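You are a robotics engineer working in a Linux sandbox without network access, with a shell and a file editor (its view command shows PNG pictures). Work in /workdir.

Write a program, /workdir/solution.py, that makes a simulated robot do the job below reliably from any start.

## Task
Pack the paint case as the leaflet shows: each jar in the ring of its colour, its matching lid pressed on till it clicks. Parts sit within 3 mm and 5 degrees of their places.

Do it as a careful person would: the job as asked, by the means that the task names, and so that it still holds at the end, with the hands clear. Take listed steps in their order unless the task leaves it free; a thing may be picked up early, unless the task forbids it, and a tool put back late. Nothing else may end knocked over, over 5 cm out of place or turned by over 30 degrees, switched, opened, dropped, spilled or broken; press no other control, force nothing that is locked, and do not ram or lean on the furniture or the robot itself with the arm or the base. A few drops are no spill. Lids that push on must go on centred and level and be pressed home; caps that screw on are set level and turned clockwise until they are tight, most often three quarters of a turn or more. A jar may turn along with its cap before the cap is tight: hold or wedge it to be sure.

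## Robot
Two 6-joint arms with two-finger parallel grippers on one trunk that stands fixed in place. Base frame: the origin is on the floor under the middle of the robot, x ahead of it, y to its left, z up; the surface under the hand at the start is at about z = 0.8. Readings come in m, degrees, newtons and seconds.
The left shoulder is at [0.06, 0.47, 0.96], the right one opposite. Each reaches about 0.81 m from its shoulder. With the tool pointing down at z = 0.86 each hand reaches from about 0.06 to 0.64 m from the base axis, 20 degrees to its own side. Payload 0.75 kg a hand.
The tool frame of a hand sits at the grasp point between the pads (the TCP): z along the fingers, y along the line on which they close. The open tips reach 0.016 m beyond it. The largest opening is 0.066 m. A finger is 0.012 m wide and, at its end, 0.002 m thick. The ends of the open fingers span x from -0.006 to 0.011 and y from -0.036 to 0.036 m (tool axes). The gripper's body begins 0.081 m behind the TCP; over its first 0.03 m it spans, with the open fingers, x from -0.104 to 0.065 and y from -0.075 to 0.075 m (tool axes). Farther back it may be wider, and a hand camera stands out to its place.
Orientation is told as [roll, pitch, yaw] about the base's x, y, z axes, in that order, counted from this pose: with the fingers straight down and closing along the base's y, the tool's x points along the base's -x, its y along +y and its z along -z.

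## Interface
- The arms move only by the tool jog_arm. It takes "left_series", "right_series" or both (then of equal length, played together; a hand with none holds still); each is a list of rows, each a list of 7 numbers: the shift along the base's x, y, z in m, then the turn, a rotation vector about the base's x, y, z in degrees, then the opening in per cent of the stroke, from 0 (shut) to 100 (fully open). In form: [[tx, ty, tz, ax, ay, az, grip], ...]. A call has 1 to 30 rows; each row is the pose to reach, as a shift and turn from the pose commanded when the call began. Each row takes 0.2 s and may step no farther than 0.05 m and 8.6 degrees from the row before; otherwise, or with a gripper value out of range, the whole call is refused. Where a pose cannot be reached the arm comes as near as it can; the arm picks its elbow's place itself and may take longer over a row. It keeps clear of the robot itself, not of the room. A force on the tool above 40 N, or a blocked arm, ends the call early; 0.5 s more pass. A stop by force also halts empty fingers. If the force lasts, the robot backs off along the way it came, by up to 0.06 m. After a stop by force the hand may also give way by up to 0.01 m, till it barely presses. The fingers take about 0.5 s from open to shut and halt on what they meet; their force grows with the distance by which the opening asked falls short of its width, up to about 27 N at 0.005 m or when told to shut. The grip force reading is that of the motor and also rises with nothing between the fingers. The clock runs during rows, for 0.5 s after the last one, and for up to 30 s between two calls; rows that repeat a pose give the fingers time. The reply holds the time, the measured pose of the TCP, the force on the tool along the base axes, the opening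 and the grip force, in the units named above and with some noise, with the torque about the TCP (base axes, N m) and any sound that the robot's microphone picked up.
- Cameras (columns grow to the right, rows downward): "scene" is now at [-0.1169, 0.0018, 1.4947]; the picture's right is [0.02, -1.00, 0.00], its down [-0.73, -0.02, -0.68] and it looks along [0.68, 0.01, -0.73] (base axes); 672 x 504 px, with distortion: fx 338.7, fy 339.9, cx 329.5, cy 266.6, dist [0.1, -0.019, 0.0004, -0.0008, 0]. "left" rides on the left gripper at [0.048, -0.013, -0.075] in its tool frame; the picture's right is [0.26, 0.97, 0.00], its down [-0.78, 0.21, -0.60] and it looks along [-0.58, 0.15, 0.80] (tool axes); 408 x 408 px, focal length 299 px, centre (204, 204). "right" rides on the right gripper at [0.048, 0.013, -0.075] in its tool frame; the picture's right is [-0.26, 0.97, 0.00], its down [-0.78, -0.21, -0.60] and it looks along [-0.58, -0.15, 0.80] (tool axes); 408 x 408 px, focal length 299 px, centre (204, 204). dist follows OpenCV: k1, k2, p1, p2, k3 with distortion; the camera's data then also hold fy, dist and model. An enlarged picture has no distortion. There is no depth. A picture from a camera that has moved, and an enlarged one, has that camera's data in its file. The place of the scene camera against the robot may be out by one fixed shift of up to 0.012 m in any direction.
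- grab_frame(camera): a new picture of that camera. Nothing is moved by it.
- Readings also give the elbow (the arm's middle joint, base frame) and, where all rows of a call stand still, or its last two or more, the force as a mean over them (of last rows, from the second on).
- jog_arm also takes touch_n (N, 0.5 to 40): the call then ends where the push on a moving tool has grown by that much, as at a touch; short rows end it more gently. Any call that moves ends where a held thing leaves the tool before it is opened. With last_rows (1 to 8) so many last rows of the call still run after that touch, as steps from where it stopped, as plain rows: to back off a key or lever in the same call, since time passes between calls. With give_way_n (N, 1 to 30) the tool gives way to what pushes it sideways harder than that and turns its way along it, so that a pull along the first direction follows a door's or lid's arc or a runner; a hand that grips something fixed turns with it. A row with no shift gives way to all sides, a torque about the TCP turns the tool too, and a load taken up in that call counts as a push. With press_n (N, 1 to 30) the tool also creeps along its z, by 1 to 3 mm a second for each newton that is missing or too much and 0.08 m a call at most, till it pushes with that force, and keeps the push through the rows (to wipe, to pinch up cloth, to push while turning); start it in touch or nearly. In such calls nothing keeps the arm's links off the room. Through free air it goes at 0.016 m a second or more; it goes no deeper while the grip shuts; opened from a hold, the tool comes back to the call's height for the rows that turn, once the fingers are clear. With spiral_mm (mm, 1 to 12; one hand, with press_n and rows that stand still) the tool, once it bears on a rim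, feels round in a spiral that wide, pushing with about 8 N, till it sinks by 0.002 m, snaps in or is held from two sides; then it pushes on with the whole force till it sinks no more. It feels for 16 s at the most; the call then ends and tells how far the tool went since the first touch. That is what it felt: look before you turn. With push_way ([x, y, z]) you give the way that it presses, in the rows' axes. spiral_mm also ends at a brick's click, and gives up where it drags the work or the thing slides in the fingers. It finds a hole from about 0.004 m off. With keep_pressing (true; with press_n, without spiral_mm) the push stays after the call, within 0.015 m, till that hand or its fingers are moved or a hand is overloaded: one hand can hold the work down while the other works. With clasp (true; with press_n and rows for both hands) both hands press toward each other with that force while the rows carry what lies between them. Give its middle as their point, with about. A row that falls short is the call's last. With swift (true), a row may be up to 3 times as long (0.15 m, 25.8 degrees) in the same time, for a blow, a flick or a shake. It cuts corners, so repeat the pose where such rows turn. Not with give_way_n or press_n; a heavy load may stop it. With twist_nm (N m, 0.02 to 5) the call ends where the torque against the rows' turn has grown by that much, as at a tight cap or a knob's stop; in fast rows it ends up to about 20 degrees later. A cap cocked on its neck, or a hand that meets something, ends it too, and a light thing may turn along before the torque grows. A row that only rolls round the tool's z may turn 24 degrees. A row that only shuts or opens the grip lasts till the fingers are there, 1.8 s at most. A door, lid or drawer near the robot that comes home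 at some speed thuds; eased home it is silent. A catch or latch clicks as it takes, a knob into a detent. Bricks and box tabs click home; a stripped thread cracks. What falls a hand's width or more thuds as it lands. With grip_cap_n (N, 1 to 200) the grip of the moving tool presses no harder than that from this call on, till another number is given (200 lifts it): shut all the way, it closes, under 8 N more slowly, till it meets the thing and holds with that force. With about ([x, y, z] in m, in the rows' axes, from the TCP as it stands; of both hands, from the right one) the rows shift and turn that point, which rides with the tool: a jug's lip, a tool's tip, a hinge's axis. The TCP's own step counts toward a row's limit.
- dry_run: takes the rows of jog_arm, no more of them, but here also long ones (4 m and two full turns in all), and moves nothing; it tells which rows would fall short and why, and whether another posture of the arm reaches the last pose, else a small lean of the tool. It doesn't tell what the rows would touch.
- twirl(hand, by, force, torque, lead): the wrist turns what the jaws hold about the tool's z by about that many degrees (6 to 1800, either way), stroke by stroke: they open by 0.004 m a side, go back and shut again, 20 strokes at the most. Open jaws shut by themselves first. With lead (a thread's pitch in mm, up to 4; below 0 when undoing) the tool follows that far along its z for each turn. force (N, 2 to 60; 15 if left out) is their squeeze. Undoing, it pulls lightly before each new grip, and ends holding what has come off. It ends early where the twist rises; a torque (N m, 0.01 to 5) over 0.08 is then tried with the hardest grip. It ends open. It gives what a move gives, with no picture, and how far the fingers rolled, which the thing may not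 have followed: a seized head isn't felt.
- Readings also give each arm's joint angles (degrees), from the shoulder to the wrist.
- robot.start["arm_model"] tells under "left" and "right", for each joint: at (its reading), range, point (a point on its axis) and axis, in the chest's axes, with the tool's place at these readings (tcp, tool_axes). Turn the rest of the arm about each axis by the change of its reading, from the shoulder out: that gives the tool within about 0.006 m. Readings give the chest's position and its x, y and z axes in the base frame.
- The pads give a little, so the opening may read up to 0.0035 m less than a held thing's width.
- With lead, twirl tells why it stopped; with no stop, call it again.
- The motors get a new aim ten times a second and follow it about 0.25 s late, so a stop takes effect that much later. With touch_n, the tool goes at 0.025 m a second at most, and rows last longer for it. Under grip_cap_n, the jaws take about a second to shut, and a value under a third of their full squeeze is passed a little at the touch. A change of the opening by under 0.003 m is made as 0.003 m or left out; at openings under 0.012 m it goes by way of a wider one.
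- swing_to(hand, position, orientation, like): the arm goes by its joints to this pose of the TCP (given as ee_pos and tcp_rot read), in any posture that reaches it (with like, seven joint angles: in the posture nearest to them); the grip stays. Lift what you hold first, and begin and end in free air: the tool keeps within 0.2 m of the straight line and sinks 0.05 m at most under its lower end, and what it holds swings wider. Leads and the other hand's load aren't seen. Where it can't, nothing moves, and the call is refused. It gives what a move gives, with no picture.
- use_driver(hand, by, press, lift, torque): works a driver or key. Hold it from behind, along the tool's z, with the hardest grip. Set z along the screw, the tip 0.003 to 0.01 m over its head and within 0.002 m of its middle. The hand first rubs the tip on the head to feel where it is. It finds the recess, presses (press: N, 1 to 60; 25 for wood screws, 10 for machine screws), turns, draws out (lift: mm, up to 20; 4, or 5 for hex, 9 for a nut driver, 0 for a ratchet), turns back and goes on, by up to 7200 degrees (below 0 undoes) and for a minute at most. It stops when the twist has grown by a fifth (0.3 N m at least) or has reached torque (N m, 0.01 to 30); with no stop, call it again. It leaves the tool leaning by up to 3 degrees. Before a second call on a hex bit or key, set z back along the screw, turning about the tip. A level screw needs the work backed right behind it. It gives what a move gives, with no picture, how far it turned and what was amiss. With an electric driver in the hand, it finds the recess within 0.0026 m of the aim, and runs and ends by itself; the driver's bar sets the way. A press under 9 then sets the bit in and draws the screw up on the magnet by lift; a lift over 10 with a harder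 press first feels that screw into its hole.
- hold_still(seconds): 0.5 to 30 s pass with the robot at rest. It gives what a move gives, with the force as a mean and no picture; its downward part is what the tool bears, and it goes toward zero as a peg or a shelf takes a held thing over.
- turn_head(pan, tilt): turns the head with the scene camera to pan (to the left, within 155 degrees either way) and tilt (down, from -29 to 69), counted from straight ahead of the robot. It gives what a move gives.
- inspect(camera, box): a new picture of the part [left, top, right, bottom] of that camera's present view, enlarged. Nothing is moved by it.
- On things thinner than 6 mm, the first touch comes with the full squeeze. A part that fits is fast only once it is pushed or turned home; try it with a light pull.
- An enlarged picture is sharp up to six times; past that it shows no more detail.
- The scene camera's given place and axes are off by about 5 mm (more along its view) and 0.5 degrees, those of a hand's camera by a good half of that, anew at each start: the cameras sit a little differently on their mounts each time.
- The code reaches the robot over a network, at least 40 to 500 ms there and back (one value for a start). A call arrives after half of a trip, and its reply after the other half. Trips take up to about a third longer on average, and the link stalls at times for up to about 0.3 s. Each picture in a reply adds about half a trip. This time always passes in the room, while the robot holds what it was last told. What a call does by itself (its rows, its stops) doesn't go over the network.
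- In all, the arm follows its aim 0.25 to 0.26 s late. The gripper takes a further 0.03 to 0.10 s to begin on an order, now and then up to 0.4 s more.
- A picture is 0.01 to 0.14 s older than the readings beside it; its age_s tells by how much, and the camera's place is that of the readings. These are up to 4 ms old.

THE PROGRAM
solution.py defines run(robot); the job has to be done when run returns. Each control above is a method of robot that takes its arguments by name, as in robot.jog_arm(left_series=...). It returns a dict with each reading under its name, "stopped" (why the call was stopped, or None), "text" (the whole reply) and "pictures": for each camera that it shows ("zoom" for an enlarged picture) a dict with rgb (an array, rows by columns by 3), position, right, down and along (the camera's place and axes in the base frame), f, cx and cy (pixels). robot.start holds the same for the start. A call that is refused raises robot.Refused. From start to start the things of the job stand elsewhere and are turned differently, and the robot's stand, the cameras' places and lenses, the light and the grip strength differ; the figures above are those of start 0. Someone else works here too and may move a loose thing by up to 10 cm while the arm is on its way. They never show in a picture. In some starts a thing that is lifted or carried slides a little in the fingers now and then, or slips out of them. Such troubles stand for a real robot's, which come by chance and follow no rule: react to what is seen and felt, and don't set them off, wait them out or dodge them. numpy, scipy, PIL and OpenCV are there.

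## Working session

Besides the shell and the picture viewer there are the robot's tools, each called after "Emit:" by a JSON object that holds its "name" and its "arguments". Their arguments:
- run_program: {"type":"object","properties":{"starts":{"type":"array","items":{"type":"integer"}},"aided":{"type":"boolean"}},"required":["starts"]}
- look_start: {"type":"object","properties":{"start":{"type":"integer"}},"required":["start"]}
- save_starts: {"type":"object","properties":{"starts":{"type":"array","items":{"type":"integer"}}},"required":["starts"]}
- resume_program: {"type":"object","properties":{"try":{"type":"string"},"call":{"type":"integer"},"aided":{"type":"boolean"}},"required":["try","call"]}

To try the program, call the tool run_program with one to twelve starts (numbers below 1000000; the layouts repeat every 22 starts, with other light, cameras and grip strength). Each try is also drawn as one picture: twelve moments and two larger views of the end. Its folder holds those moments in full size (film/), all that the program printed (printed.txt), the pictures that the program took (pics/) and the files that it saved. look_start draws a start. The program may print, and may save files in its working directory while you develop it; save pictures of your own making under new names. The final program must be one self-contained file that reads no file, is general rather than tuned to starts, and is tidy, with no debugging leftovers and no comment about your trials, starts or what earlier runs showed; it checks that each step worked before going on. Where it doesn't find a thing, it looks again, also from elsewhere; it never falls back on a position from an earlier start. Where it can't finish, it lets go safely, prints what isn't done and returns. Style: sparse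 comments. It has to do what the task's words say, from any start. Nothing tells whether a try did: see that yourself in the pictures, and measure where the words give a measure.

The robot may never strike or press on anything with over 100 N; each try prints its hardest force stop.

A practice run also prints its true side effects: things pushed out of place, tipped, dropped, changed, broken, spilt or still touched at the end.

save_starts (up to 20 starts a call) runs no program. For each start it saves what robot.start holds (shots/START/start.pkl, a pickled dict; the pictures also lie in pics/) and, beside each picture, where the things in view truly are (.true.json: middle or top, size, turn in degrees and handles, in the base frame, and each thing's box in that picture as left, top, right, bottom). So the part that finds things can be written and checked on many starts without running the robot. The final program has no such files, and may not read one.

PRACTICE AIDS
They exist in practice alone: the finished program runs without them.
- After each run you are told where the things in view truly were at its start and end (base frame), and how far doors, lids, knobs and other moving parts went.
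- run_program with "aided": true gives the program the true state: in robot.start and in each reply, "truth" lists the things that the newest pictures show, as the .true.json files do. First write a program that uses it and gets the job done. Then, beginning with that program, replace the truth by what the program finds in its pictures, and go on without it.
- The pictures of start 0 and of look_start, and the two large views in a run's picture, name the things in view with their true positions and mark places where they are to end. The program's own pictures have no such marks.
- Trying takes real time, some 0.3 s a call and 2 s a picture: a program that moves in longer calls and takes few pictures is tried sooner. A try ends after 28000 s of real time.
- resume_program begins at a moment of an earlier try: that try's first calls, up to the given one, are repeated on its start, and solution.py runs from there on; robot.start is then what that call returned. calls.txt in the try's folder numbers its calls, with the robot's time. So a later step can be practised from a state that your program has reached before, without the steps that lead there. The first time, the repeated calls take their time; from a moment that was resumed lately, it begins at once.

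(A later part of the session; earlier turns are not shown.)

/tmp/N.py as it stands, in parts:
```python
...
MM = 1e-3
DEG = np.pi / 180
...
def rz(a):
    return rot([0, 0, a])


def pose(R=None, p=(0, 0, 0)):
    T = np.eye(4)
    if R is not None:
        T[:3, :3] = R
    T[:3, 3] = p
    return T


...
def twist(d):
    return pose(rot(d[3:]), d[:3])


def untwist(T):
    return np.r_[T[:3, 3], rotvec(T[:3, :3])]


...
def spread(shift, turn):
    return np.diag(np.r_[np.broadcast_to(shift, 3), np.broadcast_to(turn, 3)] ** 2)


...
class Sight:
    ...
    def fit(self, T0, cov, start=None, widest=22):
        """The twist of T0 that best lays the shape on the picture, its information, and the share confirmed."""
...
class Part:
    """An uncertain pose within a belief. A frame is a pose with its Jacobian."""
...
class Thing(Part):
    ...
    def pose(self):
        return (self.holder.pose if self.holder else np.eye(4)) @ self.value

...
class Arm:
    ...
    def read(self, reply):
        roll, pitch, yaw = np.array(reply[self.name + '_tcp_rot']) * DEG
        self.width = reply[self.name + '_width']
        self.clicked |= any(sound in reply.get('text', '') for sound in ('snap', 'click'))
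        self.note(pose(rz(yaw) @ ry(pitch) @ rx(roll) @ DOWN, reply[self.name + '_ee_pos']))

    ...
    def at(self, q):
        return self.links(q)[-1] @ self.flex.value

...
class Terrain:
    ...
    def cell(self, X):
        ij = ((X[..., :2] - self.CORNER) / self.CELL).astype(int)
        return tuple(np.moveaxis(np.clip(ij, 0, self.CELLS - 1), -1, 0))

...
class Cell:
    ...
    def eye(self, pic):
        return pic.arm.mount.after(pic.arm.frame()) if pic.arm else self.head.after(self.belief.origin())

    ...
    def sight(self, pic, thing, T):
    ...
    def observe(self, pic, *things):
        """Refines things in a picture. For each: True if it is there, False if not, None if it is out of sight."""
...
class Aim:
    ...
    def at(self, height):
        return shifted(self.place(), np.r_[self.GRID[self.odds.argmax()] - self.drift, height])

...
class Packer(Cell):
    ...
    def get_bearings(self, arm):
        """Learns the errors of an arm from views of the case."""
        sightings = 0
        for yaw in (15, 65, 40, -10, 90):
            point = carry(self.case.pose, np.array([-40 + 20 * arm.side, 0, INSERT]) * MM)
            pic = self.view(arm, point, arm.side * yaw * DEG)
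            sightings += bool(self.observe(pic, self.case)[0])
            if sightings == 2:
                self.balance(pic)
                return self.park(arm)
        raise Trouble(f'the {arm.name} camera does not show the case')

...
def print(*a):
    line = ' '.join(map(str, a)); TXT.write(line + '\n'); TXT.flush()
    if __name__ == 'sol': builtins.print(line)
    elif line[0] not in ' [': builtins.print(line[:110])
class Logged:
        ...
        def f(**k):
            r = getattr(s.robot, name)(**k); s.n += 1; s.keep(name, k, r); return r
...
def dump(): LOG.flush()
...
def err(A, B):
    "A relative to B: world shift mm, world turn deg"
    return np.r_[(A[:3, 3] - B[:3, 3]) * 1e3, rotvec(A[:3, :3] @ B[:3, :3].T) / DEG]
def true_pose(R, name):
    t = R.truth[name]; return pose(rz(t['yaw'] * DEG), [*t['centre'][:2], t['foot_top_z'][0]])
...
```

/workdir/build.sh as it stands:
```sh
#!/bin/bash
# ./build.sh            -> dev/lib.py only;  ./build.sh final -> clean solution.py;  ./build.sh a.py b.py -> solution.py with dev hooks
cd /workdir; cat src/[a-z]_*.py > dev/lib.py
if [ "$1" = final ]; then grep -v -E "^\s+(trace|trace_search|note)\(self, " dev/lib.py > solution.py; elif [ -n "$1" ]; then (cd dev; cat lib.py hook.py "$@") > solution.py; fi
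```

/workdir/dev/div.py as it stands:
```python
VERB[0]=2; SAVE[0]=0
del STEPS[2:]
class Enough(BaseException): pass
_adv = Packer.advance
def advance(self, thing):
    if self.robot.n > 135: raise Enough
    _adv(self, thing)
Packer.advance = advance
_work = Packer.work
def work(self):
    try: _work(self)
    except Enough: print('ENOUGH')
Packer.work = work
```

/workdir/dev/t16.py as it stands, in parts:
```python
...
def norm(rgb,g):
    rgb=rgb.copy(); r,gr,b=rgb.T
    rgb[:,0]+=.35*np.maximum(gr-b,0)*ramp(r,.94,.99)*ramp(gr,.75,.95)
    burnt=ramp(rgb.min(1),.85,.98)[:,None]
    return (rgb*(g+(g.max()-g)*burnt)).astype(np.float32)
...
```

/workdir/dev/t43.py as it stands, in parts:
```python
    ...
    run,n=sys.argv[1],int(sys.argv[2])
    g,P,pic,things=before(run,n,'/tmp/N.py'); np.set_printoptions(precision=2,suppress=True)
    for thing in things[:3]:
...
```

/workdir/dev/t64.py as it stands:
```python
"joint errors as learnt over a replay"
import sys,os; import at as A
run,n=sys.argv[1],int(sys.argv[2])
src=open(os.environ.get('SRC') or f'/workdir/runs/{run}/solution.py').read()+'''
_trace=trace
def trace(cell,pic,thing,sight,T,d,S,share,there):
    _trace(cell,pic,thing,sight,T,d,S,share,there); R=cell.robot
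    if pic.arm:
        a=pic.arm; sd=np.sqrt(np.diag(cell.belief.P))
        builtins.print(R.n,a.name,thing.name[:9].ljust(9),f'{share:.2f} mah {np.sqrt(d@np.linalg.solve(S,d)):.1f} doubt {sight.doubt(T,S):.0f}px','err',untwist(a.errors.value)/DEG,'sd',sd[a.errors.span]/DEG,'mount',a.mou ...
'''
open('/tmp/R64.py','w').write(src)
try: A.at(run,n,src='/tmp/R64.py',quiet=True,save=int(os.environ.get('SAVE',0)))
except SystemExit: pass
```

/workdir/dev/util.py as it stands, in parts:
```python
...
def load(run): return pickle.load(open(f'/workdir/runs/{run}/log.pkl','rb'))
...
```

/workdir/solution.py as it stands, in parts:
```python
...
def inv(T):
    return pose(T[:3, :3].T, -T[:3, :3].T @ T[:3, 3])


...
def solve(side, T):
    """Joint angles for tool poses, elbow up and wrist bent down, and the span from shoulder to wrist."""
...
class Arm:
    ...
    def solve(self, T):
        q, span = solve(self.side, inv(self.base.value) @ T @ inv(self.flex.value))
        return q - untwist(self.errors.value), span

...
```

```bash
cd /workdir; ./build.sh div.py; cp solution.py /tmp/N0.py; cp keep/final_051.py solution.py
python3 - <<'E'
s=open('/tmp/N0.py').read()
old="""            sightings += bool(self.observe(pic, self.case)[0])
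"""
new="""            if not sightings:
                doubts = self.belief.P.copy()
                self.observe(pic, self.case)
                self.belief.P = doubts
            sightings += bool(self.observe(pic, self.case)[0])
"""
assert old in s
open('/tmp/N.py','w').write(s.replace(old,new))
E
cd dev; SRC=/tmp/N.py python3 t64.py 054_start2045 70 | cut -c1-170; cat ../src/a_geom.py | sed -n 1,129p
```

```text
14 left case      0.92 mah 2.6 doubt 24px err [-1.89  0.93 -1.21 -2.84  0.13 -0.5 ] sd [0.37 0.47 0.67 0.36 0.54 0.57] mount [ 53.34 -11.21 -75.73]
14 left case      0.92 mah 0.3 doubt 25px err [-1.82  0.93 -1.48 -2.89  0.41 -0.4 ] sd [0.36 0.47 0.68 0.36 0.54 0.56] mount [ 53.32 -11.23 -75.73]
16 left case      0.92 mah 1.6 doubt 2px err [-1.67  1.1  -1.71 -2.94  0.59 -0.16] sd [0.33 0.43 0.6  0.25 0.45 0.47] mount [ 53.33 -11.11 -75.71]
19 right case      0.85 mah 4.4 doubt 27px err [-2.78  1.14 -2.37  2.48  0.29 -3.41] sd [0.28 0.51 0.9  0.38 0.67 0.47] mount [ 47.23  11.34 -73.32]
19 right case      0.88 mah 1.0 doubt 29px err [-2.78  1.37 -2.95  2.79  1.01 -3.35] sd [0.28 0.51 0.91 0.38 0.66 0.47] mount [ 47.15  11.42 -73.35]
21 right case      0.85 mah 2.5 doubt 2px err [-2.66  1.24 -2.66  2.62  1.2  -3.02] sd [0.26 0.38 0.61 0.29 0.46 0.43] mount [ 47.14  11.08 -73.44]
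24 right soap      0.86 mah 1.7 doubt 9px err [-2.51  1.2  -2.65  2.42  1.19 -2.77] sd [0.27 0.37 0.56 0.29 0.45 0.41] mount [ 47.11  11.04 -73.44]
27 left white lid 0.70 mah 1.5 doubt 5px err [-1.45  0.95 -1.5  -2.93  0.51  0.03] sd [0.32 0.41 0.54 0.26 0.46 0.46] mount [ 53.31 -11.18 -75.68]
30 right pale divi 0.79 mah 4.1 doubt 5px err [-2.29  1.6  -3.22  2.45  1.87 -2.44] sd [0.26 0.36 0.49 0.29 0.41 0.4 ] mount [ 47.36  10.76 -73.38]
30 right bottle    0.61 mah 3.9 doubt 18px err [-2.3   1.66 -3.25  2.33  1.88 -2.43] sd [0.26 0.36 0.49 0.28 0.41 0.4 ] mount [ 47.33  10.7  -73.43]
30 right dark divi 0.69 mah 3.2 doubt 3px err [-2.34  1.85 -3.47  2.23  1.86 -2.44] sd [0.23 0.35 0.47 0.25 0.39 0.4 ] mount [ 47.3   10.73 -73.47]
32 right pale divi 0.81 mah 2.5 doubt 15px err [-2.33  1.86 -3.49  2.24  1.87 -2.43] sd [0.23 0.35 0.47 0.25 0.39 0.4 ] mount [ 47.3   10.74 -73.46]
32 right dark divi 0.72 mah 1.1 doubt 1px err [-2.36  1.88 -3.53  2.25  1.94 -2.46] sd [0.22 0.34 0.46 0.23 0.38 0.39] mount [ 47.34  10.71 -73.45]
38 right pale divi 0.70 mah 1.2 doubt 7px err [-2.36  1.87 -3.52  2.25  1.93 -2.47] sd [0.22 0.35 0.46 0.23 0.38 0.39] mount [ 47.3   10.65 -73.47]
40 right case      0.59 mah 3.7 doubt 3px err [-2.22  1.1  -3.    2.26  1.57 -2.46] sd [0.2  0.26 0.42 0.21 0.33 0.32] mount [ 47.25  10.53 -73.48]
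40 right pale divi 0.73 mah 0.8 doubt 3px err [-2.22  1.1  -3.    2.26  1.57 -2.46] sd [0.2  0.26 0.42 0.21 0.33 0.32] mount [ 47.25  10.53 -73.48]
43 right case      0.59 mah 1.2 doubt 1px err [-2.18  1.1  -3.    2.24  1.57 -2.39] sd [0.19 0.26 0.42 0.21 0.32 0.31] mount [ 47.26  10.52 -73.52]
43 right pale divi 0.77 mah 1.7 doubt 18px err [-2.18  1.1  -2.99  2.24  1.56 -2.38] sd [0.19 0.26 0.42 0.21 0.32 0.31] mount [ 47.26  10.52 -73.53]
47 right case      0.59 mah 1.0 doubt 1px err [-2.16  1.12 -3.    2.22  1.56 -2.35] sd [0.19 0.26 0.42 0.21 0.32 0.31] mount [ 47.26  10.52 -73.53]
47 right pale divi 0.75 mah 1.9 doubt 18px err [-2.16  1.12 -3.    2.22  1.56 -2.35] sd [0.19 0.26 0.42 0.21 0.32 0.31] mount [ 47.26  10.52 -73.53]
55 right case      0.64 mah 1.1 doubt 1px err [-2.17  1.09 -3.01  2.23  1.54 -2.35] sd [0.19 0.26 0.42 0.2  0.32 0.31] mount [ 47.27  10.52 -73.53]
55 right pale divi 0.74 mah 1.2 doubt 4px err [-2.17  1.09 -3.    2.23  1.54 -2.35] sd [0.19 0.26 0.42 0.2  0.32 0.31] mount [ 47.27  10.52 -73.53]
57 right dark divi 0.76 mah 1.8 doubt 3px err [-2.17  1.07 -2.94  2.21  1.48 -2.38] sd [0.2  0.26 0.4  0.21 0.32 0.31] mount [ 47.23  10.52 -73.55]
59 right dark divi 0.62 mah 0.8 doubt 3px err [-2.19  1.08 -2.95  2.2   1.49 -2.39] sd [0.2  0.26 0.4  0.21 0.32 0.31] mount [ 47.24  10.5  -73.55]
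65 right dark divi 0.60 mah 0.6 doubt 6px err [-2.19  1.08 -2.95  2.2   1.49 -2.38] sd [0.2  0.26 0.4  0.21 0.32 0.31] mount [ 47.23  10.5  -73.53]
67 right case      0.75 mah 2.6 doubt 4px err [-2.12  1.07 -2.98  2.3   1.24 -2.39] sd [0.2  0.25 0.41 0.19 0.3  0.3 ] mount [ 47.26  10.63 -73.65]
67 right pale divi 0.69 mah 2.0 doubt 2px err [-2.13  1.06 -2.97  2.35  1.25 -2.41] sd [0.2  0.25 0.41 0.19 0.3  0.3 ] mount [ 47.2   10.74 -73.66]
67 right dark divi 0.68 mah 1.1 doubt 3px err [-2.13  1.06 -2.97  2.35  1.24 -2.41] sd [0.2  0.25 0.41 0.19 0.3  0.3 ] mount [ 47.21  10.74 -73.68]
70 right case      0.74 mah 0.8 doubt 1px err [-2.03  1.02 -2.87  2.26  1.31 -2.34] sd [0.19 0.25 0.4  0.18 0.29 0.29] mount [ 47.4   11.09 -73.58]
70 right pale divi 0.71 mah 1.9 doubt 1px err [-2.03  1.01 -2.86  2.28  1.31 -2.34] sd [0.19 0.25 0.4  0.18 0.29 0.29] mount [ 47.38  11.14 -73.58]
70 right dark divi 0.67 mah 0.9 doubt 2px err [-2.02  1.01 -2.86  2.28  1.31 -2.34] sd [0.19 0.25 0.4  0.18 0.29 0.29] mount [ 47.38  11.15 -73.58]
"""Packs the paint case: two dividers, four tools, six jars and their lids."""
import copy
import functools
import itertools

import cv2
import numpy as np
from scipy.spatial import ConvexHull, KDTree

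MM = 1e-3
DEG = np.pi / 180
TABLE = 0.8
BOARD = 8 * MM
UP = np.array([0.0, 0.0, 1.0])


class Trouble(Exception):
    """A step did not work; the hands are in a state from which it can be tried again."""


# ---------------------------------------------------------------- poses

def unit(v):
    return v / (np.linalg.norm(v, axis=-1, keepdims=True) + 1e-12)


def rot(v):
    return cv2.Rodrigues(np.asarray(v, float))[0]


def rotvec(R):
    v = np.array([R[2, 1] - R[1, 2], R[0, 2] - R[2, 0], R[1, 0] - R[0, 1]]) / 2
    sine, cosine = np.linalg.norm(v), (np.trace(R) - 1) / 2
    if sine < 1e-6:
        return v if cosine > 0 else cv2.Rodrigues(np.ascontiguousarray(R))[0].ravel()
    return v * np.arctan2(sine, cosine) / sine


def rx(a):
    return rot([a, 0, 0])


def ry(a):
    return rot([0, a, 0])


def rz(a):
    return rot([0, 0, a])


def pose(R=None, p=(0, 0, 0)):
    T = np.eye(4)
    if R is not None:
        T[:3, :3] = R
    T[:3, 3] = p
    return T


def inv(T):
    return pose(T[:3, :3].T, -T[:3, :3].T @ T[:3, 3])


def carry(T, X):
    return X @ T[:3, :3].T + T[:3, 3]


def twist(d):
    return pose(rot(d[3:]), d[:3])


def untwist(T):
    return np.r_[T[:3, 3], rotvec(T[:3, :3])]


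def adjoint(T):
    A = np.zeros((6, 6))
    A[:3, :3] = A[3:, 3:] = T[:3, :3]
    A[:3, 3:] = np.cross(np.eye(3), T[:3, 3]) @ T[:3, :3]
    return A


def shifted(T, d):
    T = T.copy()
    T[..., :3, 3] += d
    return T


def raised(T, dz):
    return shifted(T, UP * dz)


def between(A, B, s):
    turn = rotvec(B[:3, :3] @ A[:3, :3].T)
    return pose(rot(turn * s) @ A[:3, :3], A[:3, 3] + (B[:3, 3] - A[:3, 3]) * s)


def gap(A, B):
    return np.linalg.norm(A[:3, 3] - B[:3, 3]), np.linalg.norm(rotvec(A[:3, :3].T @ B[:3, :3]))


def aligning(a, b):
    """The smallest rotation that takes direction a to direction b."""
    axis = np.cross(a, b)
    return rot(unit(axis) * np.arctan2(np.linalg.norm(axis), a @ b))


def tilt(T):
    return np.arccos(np.clip(T[2, 2], -1, 1))


def slant(T):
    """The tilt of an axis, whichever end is up."""
    return min(tilt(T), np.pi - tilt(T))


def heading(v):
    return np.arctan2(v[1], v[0])


def wrap(a):
    return (a + np.pi) % (2 * np.pi) - np.pi


def spread(shift, turn):
    return np.diag(np.r_[np.broadcast_to(shift, 3), np.broadcast_to(turn, 3)] ** 2)


def ramp(x, lo, hi):
    return np.clip((x - lo) / (hi - lo), 0, 1)
```

```bash
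cd /workdir/dev; cat > t65.py <<'E'
"true camera poses from wide fits against truth; saved for a batch fit"
import sys,os,pickle; import at as A
run,n=sys.argv[1],int(sys.argv[2])
src=open(os.environ.get('SRC') or f'/workdir/runs/{run}/solution.py').read()+'''
_trace=trace; OUT=[]
def trace(cell,pic,thing,sight,T,d,S,share,there):
    R=cell.robot
    if not pic.arm and thing is cell.case:
        builtins.print(R.n,'scene case belief-true',err(cell.case.pose,true_pose(R,'case')))
    if pic.arm and not thing.holder and thing.name in ('case','pale divider','dark divider'):
        a=pic.arm; W=spread(4*MM,1.5*DEG); T1=T@twist(d)
        fits=[sight.fit(T1,W,np.r_[x*MM,y*MM,0,0,0,0]) for x,y in ((0,0),(-8,0),(8,0),(0,-6),(0,6),(-14,0),(14,0))]
        fits=[sight.fit(T1,W*9,f[0],widest=4) for f in fits]
        e,info,sh=max(fits,key=lambda f:f[2])
        B=true_pose(R,thing.name)
        if B[:3,0]@thing.pose[:3,0]<0: B=B@pose(rz(np.pi))
        builtins.print(R.n,a.name,thing.name,f'{share:.2f}->{sh:.2f}',e[:3]*1e3,e[3:]/DEG,'q',a.q/DEG,'belief-true',err(thing.pose,B))
        OUT.append(dict(n=R.n,arm=a.name,name=thing.name,q=a.q.copy(),T=T1@twist(e),info=info,B=B,mount=a.mount.value,err=untwist(a.errors.value),share=sh))
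        pickle.dump(OUT,open('/tmp/t65.pkl','wb'))
'''
open('/tmp/R65.py','w').write(src)
try: A.at(run,n,src='/tmp/R65.py',quiet=True)
except SystemExit: pass
E
SRC=/tmp/N.py python3 t65.py 054_start2045 90 | cut -c1-220
```

```text
12 scene case belief-true [20.48  9.91  0.    0.01 -0.01  0.43]
12 scene case belief-true [20.48  9.72  0.    0.01 -0.01  0.46]
14 left case 0.92->0.91 [ 0.01 -0.04  0.12] [ 0.03 -0.2  -0.09] q [53.93 14.68 90.15 -0.4  76.13 38.83] belief-true [20.34  9.07 -0.    0.01 -0.01  0.5 ]
14 left case 0.92->0.91 [0.   0.   0.02] [ 0.02 -0.06 -0.03] q [53.93 14.68 90.15 -0.4  76.13 38.83] belief-true [20.33  9.09 -0.01  0.01 -0.01  0.49]
16 left case 0.92->0.92 [-0.14 -0.06  0.2 ] [0.11 0.05 0.  ] q [ 45.6    6.54  99.51   3.95  74.46 -15.69] belief-true [20.25  9.05  0.    0.01 -0.01  0.52]
19 right case 0.85->0.89 [-0.34  1.54 -1.47] [0.54 0.39 0.25] q [69.44 39.25 56.05 -8.05 76.86 40.54] belief-true [19.82  8.7   0.01  0.02 -0.03  0.51]
19 right case 0.88->0.89 [-0.12  0.51 -0.54] [0.15 0.18 0.11] q [69.44 39.25 56.05 -8.05 76.86 40.54] belief-true [19.75  8.57  0.    0.02 -0.03  0.52]
21 right case 0.85->0.86 [-0.04  0.2  -0.03] [0.23 0.03 0.03] q [62.77 25.59 77.33 -1.4  66.13  3.58] belief-true [19.6   8.4   0.01  0.02 -0.03  0.52]
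30 right pale divider 0.79->0.90 [-6.93 -0.13  2.12] [-0.41  2.07 -0.06] q [ 32.59  13.53 103.42  -0.9   63.06 -59.6 ] belief-true [20.76  8.34  0.94  0.21 -1.    0.15]
30 right dark divider 0.69->0.91 [-7.41 -0.2  -0.5 ] [ 0.07  0.54 -0.28] q [ 32.59  13.53 103.42  -0.9   63.06 -59.6 ] belief-true [21.34  9.61  1.15  0.17 -0.76  0.46]
32 right pale divider 0.81->0.81 [-3.2   0.25  3.24] [-0.19  1.53 -0.13] q [ 34.02  15.64 106.49  -2.11  57.43 -58.56] belief-true [21.79 -1.6   2.7  -1.03  0.13  0.18]
32 right dark divider 0.72->0.88 [-6.94 -0.8  -1.57] [ 0.17  0.63 -0.41] q [ 34.02  15.64 106.49  -2.11  57.43 -58.56] belief-true [21.24  9.66  1.32  0.16 -0.83  0.43]
40 right case 0.59->0.78 [ 4.32 -0.26  0.83] [0.62 0.5  0.13] q [ 52.11  41.75  59.42  -1.57  77.55 -39.77] belief-true [19.76  8.08 -0.06  0.02 -0.04  0.58]
41 scene case belief-true [19.7   8.15 -0.05  0.02 -0.04  0.55]
43 right case 0.59->0.75 [ 4.17 -0.19  0.95] [0.51 0.52 0.09] q [ 52.15  42.82  59.24  -1.64  77.55 -38.71] belief-true [19.76  8.12 -0.06  0.02 -0.04  0.55]
44 scene case belief-true [19.72  8.14 -0.05  0.02 -0.05  0.52]
47 right case 0.59->0.78 [ 4.08 -0.27  1.02] [0.51 0.55 0.12] q [ 52.04  42.87  60.46  -1.68  75.98 -39.27] belief-true [19.76  8.12 -0.05  0.02 -0.05  0.52]
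48 scene case belief-true [19.73  8.18 -0.05  0.02 -0.05  0.52]
55 right case 0.64->0.80 [ 4.26 -0.34  0.97] [0.31 0.5  0.17] q [ 52.12  42.1   57.87  -1.8   79.34 -39.37] belief-true [19.71  8.17 -0.05  0.02 -0.05  0.53]
57 right dark divider 0.76->0.74 [ 6.85 -0.18 -5.58] [ 0.55  0.91 -0.11] q [ 29.83  18.9   93.3   -1.86  66.43 -62.46] belief-true [20.98 10.33  2.64  0.24 -0.7   0.34]
59 right dark divider 0.62->0.67 [ 1.26 -0.28 -4.15] [0.12 1.14 0.06] q [ 29.64  22.69  94.91  -2.21  62.74 -62.35] belief-true [20.38 10.59  2.71  0.11 -0.05  0.2 ]
67 right case 0.75->0.84 [-0.37 -0.44  4.47] [0.49 2.16 0.29] q [56.36 43.05 55.62 -4.37 82.82 55.35] belief-true [19.68  7.92 -0.05  0.02 -0.05  0.55]
68 scene case belief-true [19.77  8.12 -0.04  0.02 -0.05  0.56]
70 right case 0.74->0.82 [-0.36 -0.39  3.19] [0.19 1.59 0.24] q [56.22 40.39 61.26 -3.22 77.62 55.32] belief-true [19.7   8.15 -0.06  0.02 -0.06  0.55]
71 scene case belief-true [19.64  8.06 -0.06  0.02 -0.06  0.54]
76 right case 0.80->0.82 [-0.21 -0.42  2.85] [0.61 1.38 0.34] q [55.18 42.84 60.31 -2.22 76.76 54.  ] belief-true [19.56  7.95 -0.05  0.02 -0.06  0.55]
77 scene case belief-true [19.57  8.   -0.05  0.02 -0.06  0.55]
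80 right case 0.75->0.79 [-0.26 -0.39  3.49] [0.43 1.69 0.22] q [54.91 43.07 56.72 -2.63 80.53 53.78] belief-true [19.51  8.01 -0.05  0.02 -0.06  0.54]
81 scene case belief-true [19.53  8.02 -0.05  0.02 -0.06  0.55]
86 right case 0.72->0.73 [-0.15 -0.38  2.  ] [0.26 1.   0.21] q [54.84 43.77 59.68 -2.22 76.45 53.77] belief-true [19.45  8.06 -0.05  0.02 -0.06  0.54]
87 scene case belief-true [19.55  8.09 -0.05  0.02 -0.06  0.54]
89 right case 0.82->0.81 [ 0.02  0.09 -0.93] [-0.01 -0.5  -0.04] q [55.13 43.75 61.17 -2.91 74.5  54.12] belief-true [19.6   8.16 -0.05  0.02 -0.06  0.55]
90 scene case belief-true [19.55  8.09 -0.05  0.02 -0.06  0.54]
```

```bash
cd /workdir; grep -n "\.base" src/*.py; cat > dev/patch1.py <<'E'
import re
def patch(s,relin=True,base=True):
    if relin:
        old="""            sightings += bool(self.observe(pic, self.case)[0])
"""
        new="""            if not sightings:
                doubts = self.belief.P.copy()
                self.observe(pic, self.case)
                self.belief.P = doubts
            sightings += bool(self.observe(pic, self.case)[0])
"""
        assert old in s; s=s.replace(old,new)
    if base:
        old="        self.base = Part(belief, np.eye(4), spread(1 * MM, .1 * DEG))\n"
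        assert old in s
        s=s.replace(old,"        self.base = belief.parts[0] if belief.parts else Part(belief, np.eye(4), spread(np.array([12, 10, 1]) * MM, np.array([.1, .1, .6]) * DEG))\n")
    return s
E
cd dev; python3 -c "
from patch1 import patch
open('/tmp/N.py','w').write(patch(open('/tmp/N0.py').read()))"
sed -i "s/'mount',a.mount.value\[:3,3\]\*1e3)/'base',a.base.value[:2,3]*1e3,sd[a.base.span][:2]*1e3)/" t64.py
SRC=/tmp/N.py python3 t64.py 054_start2045 70 | cut -c1-180
```

```text
src/f_arm.py:48:        self.base = Part(belief, np.eye(4), spread(1 * MM, .1 * DEG))
src/f_arm.py:76:        return [self.base.value @ F for F in chain(self.side, q + untwist(self.errors.value))]
src/f_arm.py:87:        J = self.base.after(self.belief.origin())[1]
src/f_arm.py:93:        q, span = solve(self.side, inv(self.base.value) @ T @ inv(self.flex.value))
14 left case      0.91 mah 2.1 doubt 27px err [-1.06  0.21 -0.2  -2.73  0.04  0.31] sd [0.91 0.78 1.12 0.37 0.56 0.97] base [ 9.09 -0.57] [6.63 5.75]
14 left case      0.91 mah 0.2 doubt 29px err [-1.05  0.11 -0.24 -2.84  0.22  0.38] sd [0.91 0.78 1.12 0.37 0.56 0.96] base [ 8.89 -1.25] [6.61 5.78]
16 left case      0.92 mah 0.9 doubt 2px err [-0.67  0.2  -0.38 -2.78  0.31  0.85] sd [0.77 0.68 0.94 0.26 0.48 0.73] base [10.96  1.12] [6.08 4.08]
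19 right case      0.88 mah 2.7 doubt 29px err [-1.22 -0.01 -0.56  2.5   0.62 -1.26] sd [0.44 0.61 1.07 0.38 0.66 0.77] base [19.42  2.77] [4.5  3.53]
19 right case      0.89 mah 0.3 doubt 29px err [-1.23 -0.02 -0.62  2.65  0.85 -1.18] sd [0.44 0.61 1.08 0.38 0.65 0.76] base [19.97  3.14] [4.45 3.55]
21 right case      0.86 mah 1.1 doubt 2px err [-1.15 -0.22 -0.3   2.62  0.93 -1.01] sd [0.41 0.47 0.77 0.29 0.46 0.64] base [20.73  4.3 ] [4.18 3.06]
24 right soap      0.83 mah 0.5 doubt 10px err [-1.19 -0.14 -0.42  2.63  0.96 -1.12] sd [0.37 0.41 0.64 0.3  0.45 0.49] base [20.26  4.46] [3.62 2.67]
27 left white lid 0.64 mah 0.3 doubt 7px err [ 0.76  0.05 -0.13 -2.72  0.26  1.52] sd [0.32 0.44 0.6  0.26 0.45 0.5 ] base [20.66  3.65] [2.81 2.26]
30 right pale divi 0.91 mah 3.1 doubt 6px err [-0.89  0.14 -0.59  2.64  1.4  -0.79] sd [0.22 0.37 0.56 0.28 0.41 0.43] base [22.67  3.7 ] [2.33 2.01]
30 right bottle    0.33 mah 0.9 doubt 6px err [-0.91  0.17 -0.6   2.63  1.35 -0.85] sd [0.22 0.37 0.56 0.27 0.41 0.4 ] base [22.54  3.61] [2.28 2.  ]
30 right dark divi 0.91 mah 2.5 doubt 3px err [-0.88  0.21 -0.64  2.57  1.26 -0.92] sd [0.19 0.36 0.55 0.24 0.39 0.38] base [22.64  3.34] [2.27 1.99]
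32 right pale divi 0.79 mah 1.6 doubt 3px err [-0.87  0.22 -0.67  2.56  1.24 -0.94] sd [0.19 0.36 0.55 0.24 0.39 0.38] base [22.48  3.42] [2.27 1.99]
32 right bottle    0.33 mah 0.6 doubt 3px err [-0.87  0.22 -0.67  2.56  1.24 -0.94] sd [0.19 0.36 0.55 0.24 0.39 0.38] base [22.48  3.42] [2.27 1.99]
32 right dark divi 0.88 mah 0.8 doubt 1px err [-0.85  0.21 -0.64  2.54  1.2  -0.93] sd [0.19 0.36 0.54 0.23 0.38 0.37] base [22.39  3.43] [2.25 1.97]
38 right pale divi 0.70 mah 1.2 doubt 7px err [-0.86  0.22 -0.64  2.54  1.21 -0.93] sd [0.19 0.36 0.54 0.23 0.38 0.37] base [22.36  3.43] [2.25 1.97]
40 right case      0.78 mah 2.1 doubt 3px err [-0.77 -0.24 -0.26  2.46  1.08 -0.64] sd [0.16 0.28 0.49 0.22 0.34 0.32] base [23.12  3.93] [2.2  1.91]
40 right pale divi 0.76 mah 1.1 doubt 2px err [-0.77 -0.24 -0.26  2.46  1.08 -0.64] sd [0.16 0.28 0.49 0.22 0.34 0.32] base [23.11  3.93] [2.2  1.91]
43 right case      0.78 mah 0.8 doubt 1px err [-0.7  -0.16 -0.36  2.43  1.09 -0.57] sd [0.16 0.27 0.49 0.21 0.33 0.32] base [22.93  3.73] [2.19 1.91]
43 right pale divi 0.76 mah 1.2 doubt 2px err [-0.7  -0.15 -0.36  2.42  1.09 -0.57] sd [0.16 0.27 0.49 0.21 0.33 0.32] base [22.92  3.71] [2.19 1.91]
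47 right case      0.80 mah 1.5 doubt 1px err [-0.68 -0.14 -0.38  2.41  1.11 -0.54] sd [0.16 0.27 0.49 0.21 0.33 0.32] base [22.95  3.71] [2.19 1.9 ]
47 right pale divi 0.74 mah 1.1 doubt 4px err [-0.68 -0.13 -0.38  2.4   1.1  -0.54] sd [0.16 0.27 0.49 0.21 0.33 0.32] base [22.94  3.7 ] [2.19 1.9 ]
55 right case      0.79 mah 1.3 doubt 1px err [-0.68 -0.16 -0.39  2.38  1.08 -0.5 ] sd [0.16 0.27 0.48 0.21 0.32 0.31] base [22.85  3.73] [2.18 1.9 ]
55 right pale divi 0.84 mah 1.1 doubt 4px err [-0.68 -0.16 -0.39  2.38  1.07 -0.5 ] sd [0.16 0.27 0.48 0.21 0.32 0.31] base [22.86  3.73] [2.18 1.9 ]
57 right dark divi 0.78 mah 1.9 doubt 3px err [-0.69 -0.15 -0.41  2.35  1.03 -0.56] sd [0.17 0.28 0.48 0.21 0.33 0.32] base [22.49  3.75] [2.16 1.88]
59 right dark divi 0.73 mah 0.6 doubt 3px err [-0.69 -0.15 -0.42  2.35  1.02 -0.57] sd [0.17 0.27 0.47 0.21 0.32 0.31] base [22.44  3.72] [2.15 1.87]
65 right dark divi 0.72 mah 1.2 doubt 7px err [-0.69 -0.15 -0.42  2.35  1.03 -0.56] sd [0.17 0.28 0.47 0.21 0.33 0.32] base [22.44  3.71] [2.15 1.87]
67 right case      0.85 mah 1.1 doubt 4px err [-0.7  -0.13 -0.37  2.4   1.08 -0.54] sd [0.16 0.27 0.48 0.19 0.31 0.3 ] base [22.68  3.72] [2.14 1.87]
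67 right pale divi 0.78 mah 1.7 doubt 1px err [-0.72 -0.15 -0.37  2.44  1.08 -0.55] sd [0.16 0.27 0.48 0.19 0.31 0.3 ] base [22.67  3.72] [2.14 1.87]
67 right dark divi 0.85 mah 1.2 doubt 5px err [-0.72 -0.15 -0.37  2.44  1.08 -0.55] sd [0.16 0.27 0.48 0.19 0.31 0.3 ] base [22.67  3.73] [2.14 1.87]
70 right case      0.80 mah 1.0 doubt 1px err [-0.72 -0.11 -0.47  2.4   1.07 -0.58] sd [0.16 0.26 0.46 0.19 0.31 0.3 ] base [22.42  3.75] [2.12 1.86]
70 right pale divi 0.75 mah 1.5 doubt 1px err [-0.72 -0.12 -0.47  2.41  1.07 -0.59] sd [0.16 0.26 0.46 0.19 0.3  0.3 ] base [22.42  3.75] [2.12 1.86]
70 right dark divi 0.84 mah 0.7 doubt 3px err [-0.72 -0.11 -0.48  2.41  1.07 -0.59] sd [0.16 0.26 0.46 0.19 0.3  0.3 ] base [22.41  3.75] [2.12 1.86]
```

```bash
cd /workdir/dev; cat > t66.py <<'E'
"innovation statistics of a replay, as it ran and with the floating base"
import sys,os,pickle; import at as A, numpy as np
from patch1 import patch
run,n,mode=sys.argv[1],int(sys.argv[2]),sys.argv[3]
src=open(f'/workdir/runs/{run}/solution.py').read()
if mode=='new': src=patch(src)
src+='''
OUT=[]
def trace(cell,pic,thing,sight,T,d,S,share,there):
    R=cell.robot
    ce=err(inv(cell.arms[0].base.value)@cell.case.pose,true_pose(R,'case')) if 'case' in R.truth else None
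    OUT.append((R.n,pic.arm.name if pic.arm else 'scene',thing.name,bool(thing.holder),share,d@np.linalg.solve(S,d),np.linalg.norm(d[:3]),there,ce,untwist(cell.arms[0].base.value),[untwist(a.errors.value) for a in cell.arms]))
    pickle.dump(OUT,open('/tmp/t66_%s_%s.pkl','wb'))
'''%(run,mode)
f=f'/tmp/R66_{run}_{mode}.py'; open(f,'w').write(src)
try: A.at(run,n,src=f,quiet=True)
except SystemExit: pass
E
cat > t66s.py <<'E'
import glob,pickle,numpy as np
np.set_printoptions(precision=1,suppress=True,linewidth=200)
for f in sorted(glob.glob('/tmp/t66_*_new.pkl')):
    try: a,b=(pickle.load(open(g,'rb')) for g in (f.replace('new','old'),f))
    except Exception: continue
    n=min(a[-1][0],b[-1][0]); print(f[9:-8],'calls',a[-1][0],b[-1][0])
    for O in a,b:
        h=[o for o in O if o[1]!='scene' and 22<o[0]<=n and o[7]]; l=[o for o in O if o[0]<=n][-1]
        print('   n',len(h),'share %.3f mah2 %.2f big %d shift rms %.2f'%(np.mean([o[4] for o in h]),np.mean([o[5] for o in h]),sum(o[5]>9 for o in h),1e3*np.sqrt(np.mean([o[6]**2 for o in h]))),'case err',l[8],'base',l[9][:2]*1e3,round(l[9][5]*57.3,2),*[e*57.3 for e in l[10]])
E
export OMP_NUM_THREADS=1 OPENBLAS_NUM_THREADS=1
for r in 043_start2024 043_start2027 043_start2029 043_start2031 042_start2030 046_start2028 039_start2003 038_start2002; do for m in old new; do echo "$r 170 $m"; done; done | xargs -P2 -L1 python3 t66.py; python3 t66s.py
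```

```text
DIVERGED at 37 jog_arm
DIVERGED at 57 grab_frame
DIVERGED at 36 jog_arm
DIVERGED at 76 jog_arm
DIVERGED at 38 jog_arm
Still running in the background as job /tmp/bash_jobs.1000/7a8a3cd7bb7e (pid 4981).Traceback (most recent call last):
  File "/workdir/dev/t66.py", line 16, in <module>
    try: A.at(run,n,src=f,quiet=True)
         ~~~~^^^^^^^^^^^^^^^^^^^^^^^^
  File "/workdir/dev/at.py", line 21, in at
    try: g['run'](Cut())
         ~~~~~~~~^^^^^^^
  File "/tmp/R66_042_start2030_old.py", line 2396, in run
    try: _run(R)
         ~~~~^^^
  File "/tmp/R66_042_start2030_old.py", line 2314, in run
    step()
    ~~~~^^
  File "/tmp/R66_042_start2030_old.py", line 2437, in work
    print('FLIPPED', name, self.robot.truth[name]['tilt'], self.robot.n)
                           ~~~~~~~~~~~~~~~~^^^^^^
KeyError: 'black lid'
Traceback (most recent call last):
  File "/workdir/dev/t66.py", line 16, in <module>
    try: A.at(run,n,src=f,quiet=True)
         ~~~~^^^^^^^^^^^^^^^^^^^^^^^^
  File "/workdir/dev/at.py", line 21, in at
    try: g['run'](Cut())
         ~~~~~~~~^^^^^^^
  File "/tmp/R66_046_start2028_old.py", line 2428, in run
    try: _run(R)
         ~~~~^^^
  File "/tmp/R66_046_start2028_old.py", line 2346, in run
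    step()
    ~~~~^^
  File "/tmp/R66_046_start2028_old.py", line 2334, in work
    self.pack_all()
    ~~~~~~~~~~~~~^^
  File "/tmp/R66_046_start2028_old.py", line 2296, in pack_all
    self.pack(thing)
    ~~~~~~~~~^^^^^^^
  File "/tmp/R66_046_start2028_old.py", line 2276, in pack
    troubles += (not self.attempt(self.advance, thing)) * (1 if thing.known else 3)
                     ~~~~~~~~~~~~^^^^^^^^^^^^^^^^^^^^^
  File "/tmp/R66_046_start2028_old.py", line 2238, in attempt
    step(*arguments)
    ~~~~^^^^^^^^^^^^
  File "/tmp/R66_046_start2028_old.py", line 2269, in advance
    self.fetch(thing)
    ~~~~~~~~~~^^^^^^^
  File "/tmp/R66_046_start2028_old.py", line 1939, in fetch
    self.route = self.plan(thing)
                 ~~~~~~~~~^^^^^^^
  File "/tmp/R66_046_start2028_old.py", line 1884, in plan
    spots = self.spare_spots(thing, terrain, tilt(thing.pose) > 40 * DEG)
  File "/tmp/R66_046_start2028_old.py", line 1903, in spare_spots
    turns += [(rx(np.pi), 0)] * (lying and thing.reversible)
             ~~~~~~~~~~~~~~~~~^~~~~~~~~~~~~~~~~~~~~~~~~~~~~~
TypeError: can't multiply sequence by non-int of type 'numpy.bool'
```

```bash
cat /tmp/bash_jobs.1000/7a8a3cd7bb7e/stdout | cut -c1-230; grep -n "lying and thing.reversible" /workdir/solution.py
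```

```text
DIVERGED at 37 jog_arm
DIVERGED at 57 grab_frame
DIVERGED at 36 jog_arm
DIVERGED at 76 jog_arm
DIVERGED at 38 jog_arm
DIVERGED at 69 jog_arm
DIVERGED at 42 grab_frame
038_start2002 calls 86 40
   n 10 share 0.784 mah2 3.10 big 1 shift rms 5.34 case err [-0.  -2.9 -1.1  0.1  0.1 -0.1] base [-1.  0.] 0.09 [-0.7 -0.3  0.3  3.1 -1.2  3.2] [-0.2  0.1 -0.3 -0.2  1.9 -1.9]
   n 10 share 0.789 mah2 2.09 big 1 shift rms 4.95 case err [ 0.2 -4.8  0.2  0.  -0.  -0.8] base [-3.1 -6.4] 1.1 [-0.7 -0.1 -0.4  3.2 -1.1  2.5] [-0.7  0.2 -0.2 -0.3  1.9 -1.7]
039_start2003 calls 96 67
   n 14 share 0.822 mah2 2.73 big 1 shift rms 1.98 case err [-1.3 -2.2  1.1  0.  -0.2 -0.4] base [1.3 0.2] -0.1 [-0.6  0.5 -1.1  0.9  2.  -1. ] [-0.9  0.  -0.3  1.1  1.5 -4.7]
   n 14 share 0.773 mah2 2.24 big 0 shift rms 1.26 case err [-8.   1.8 -0.4  0.  -0.  -0.3] base [12.3 -4.6] -0.07 [-0.5 -0.5  0.7  1.   1.6 -0.7] [-0.3 -0.3  0.6  1.1  1.1 -4.4]
042_start2030 calls 119 36
   n 6 share 0.798 mah2 0.22 big 0 shift rms 0.83 case err [ 9.4 -0.8  0.7 -0.1 -0.1  0.3] base [ 0.7 -0.8] -0.05 [-2.2  0.7 -1.3  2.4  1.3  3.4] [-1.5  0.3 -0.5 -0.7  1.7 -5. ]
   n 6 share 0.805 mah2 0.32 big 0 shift rms 1.07 case err [-4.8 -2.5 -0.1  0.  -0.  -0.3] base [17.1 -7.1] 0.78 [-0.9 -0.2 -0.1  2.4  1.2  4.3] [-0.2 -0.4  0.6 -0.6  1.7 -3.1]
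043_start2024 calls 86 35
   n 5 share 0.798 mah2 0.96 big 0 shift rms 2.52 case err [ 4.  -3.2  0.6 -0.  -0.1 -0.2] base [ 0.1 -0.5] -0.01 [-1.  -0.3 -0.1  3.2 -1.6  2.6] [-0.7  0.5 -1.  -0.3  2.1 -2.4]
   n 5 share 0.743 mah2 0.93 big 0 shift rms 1.87 case err [ 0.9 -4.3  0.3  0.1 -0.1 -0.7] base [ 4.2 -8.3] 0.86 [-0.7 -0.3 -0.1  3.2 -1.4  2.3] [-0.7  0.2 -0.3 -0.3  1.9 -1.9]
043_start2027 calls 89 37
   n 6 share 0.803 mah2 1.83 big 1 shift rms 3.94 case err [-5.7  0.6 -1.7  0.1  0.2  0. ] base [-1.9  0.6] 0.16 [-0.3 -0.7  1.1  1.4 -0.4  1.9] [-0.7 -0.4  0.6  4.4  0.4  2.8]
   n 6 share 0.823 mah2 1.02 big 0 shift rms 2.95 case err [ 1.9  3.3  0.2  0.  -0.  -0. ] base [-15.2  -1.2] 0.24 [-1.  -0.6  0.4  1.7 -0.5  0.9] [-1.7 -0.  -0.3  4.4  0.5  2.2]
043_start2029 calls 86 34
   n 5 share 0.752 mah2 3.14 big 0 shift rms 4.69 case err [ 1.7  2.2  1.   0.1 -0.1  0.2] base [1.  0.6] -0.08 [-0.3  0.1 -0.3 -0.7  0.4  0.3] [-0.7  0.6 -0.9  1.8  0.2 -2.5]
   n 5 share 0.773 mah2 1.26 big 0 shift rms 2.70 case err [-2.  -0.1 -0.1 -0.  -0.  -0.1] base [7.2 3. ] 0.08 [ 0.1 -0.1  0.1 -0.7  0.1  0.4] [-0.3 -0.2  0.4  1.9 -0.2 -1.9]
043_start2031 calls 90 70
   n 16 share 0.750 mah2 3.17 big 1 shift rms 2.56 case err [ 5.5  0.   2.1  0.  -0.2 -0.2] base [1.3 0.2] -0.11 [ 0.   1.1 -1.8 -1.8  0.9  0.4] [-2.   0.4 -1.3  2.6  2.  -4.1]
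   n 12 share 0.794 mah2 1.62 big 0 shift rms 2.51 case err [-4.9  0.4  0.  -0.  -0.  -0.3] base [15.8  0.2] -0.07 [ 0.7  0.2  0.1 -1.8  0.3  1. ] [-1.  -0.4  0.1  2.5  1.8 -3. ]
046_start2028 calls 58 58
   n 12 share 0.764 mah2 1.45 big 0 shift rms 1.85 case err [ 9.2  8.3 -0.5  0.1  0.   1. ] base [-0.4  0.3] 0.04 [-0.5  0.  -0.1 -1.6  0.   1.6] [ 0.5  1.2 -1.7 -2.3  0.3  0.2]
   n 12 share 0.768 mah2 1.34 big 0 shift rms 1.57 case err [-0.4 -1.  -0.2  0.1  0.  -0.1] base [7.9 1. ] 1.07 [ 0.6  0.1 -0.1 -1.6 -0.1  1.6] [ 0.7  0.3 -0.2 -2.4  0.4  1.4]
1901:        turns += [(rx(np.pi), 0)] if lying and thing.reversible else []
```

```bash
cd /workdir/dev; python3 - <<'E'
import pickle,numpy as np
for r in ('039_start2003','043_start2024'):
    for m in ('old','new'):
        O=pickle.load(open(f'/tmp/t66_{r}_{m}.pkl','rb'))
        print(r,m,' | '.join(f'{o[0]} {o[2][:6]} {o[4]:.2f} {o[5]:.1f}' for o in O if o[1]!='scene' and o[0]<=(67 if '2003' in r else 35)))
E
```

```text
039_start2003 old 14 case 0.97 5.5 | 16 case 0.95 2.4 | 19 case 0.95 15.0 | 21 case 0.91 0.9 | 24 muller 0.83 0.0 | 27 green  0.75 0.0 | 30 pale d 0.83 1.8 | 30 soap 0.74 9.8 | 30 dark d 0.89 5.4 | 32 pale d 0.85 1.7 | 32 soap 0.67 7.8 | 32 dark d 0.88 4.6 | 38 pale d 0.69 0.3 | 53 pale d 0.89 0.0 | 55 pale d 0.90 3.6 | 57 pale d 0.89 0.4 | 63 pale d 0.82 1.1 | 67 pale d 0.87 1.6
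039_start2003 new 14 case 0.97 2.7 | 14 case 0.97 0.0 | 16 case 0.95 0.4 | 19 case 0.94 9.1 | 19 case 0.95 0.0 | 21 case 0.92 1.4 | 24 muller 0.83 0.0 | 27 green  0.75 0.0 | 30 pale d 0.83 0.9 | 30 soap 0.74 7.6 | 30 dark d 0.90 4.1 | 32 pale d 0.85 1.4 | 32 soap 0.67 6.9 | 32 dark d 0.89 4.9 | 38 pale d 0.70 0.3 | 53 pale d 0.84 0.0 | 55 pale d 0.75 1.3 | 57 pale d 0.76 0.4 | 63 pale d 0.66 1.0 | 67 pale d 0.66 2.4
043_start2024 old 14 case 0.96 10.5 | 16 case 0.94 1.3 | 19 case 0.96 7.4 | 21 case 0.95 4.3 | 24 muller 0.87 0.0 | 27 green  0.71 0.1 | 29 white  0.76 0.1 | 33 red li 0.86 3.2 | 35 red li 0.78 1.4
043_start2024 new 14 case 0.96 9.7 | 14 case 0.96 0.0 | 16 case 0.94 1.0 | 19 case 0.95 4.9 | 19 case 0.96 0.0 | 21 case 0.96 0.6 | 24 muller 0.87 0.0 | 27 green  0.70 0.3 | 29 white  0.76 0.0 | 33 blue l 0.65 2.5 | 35 blue l 0.73 1.8
```

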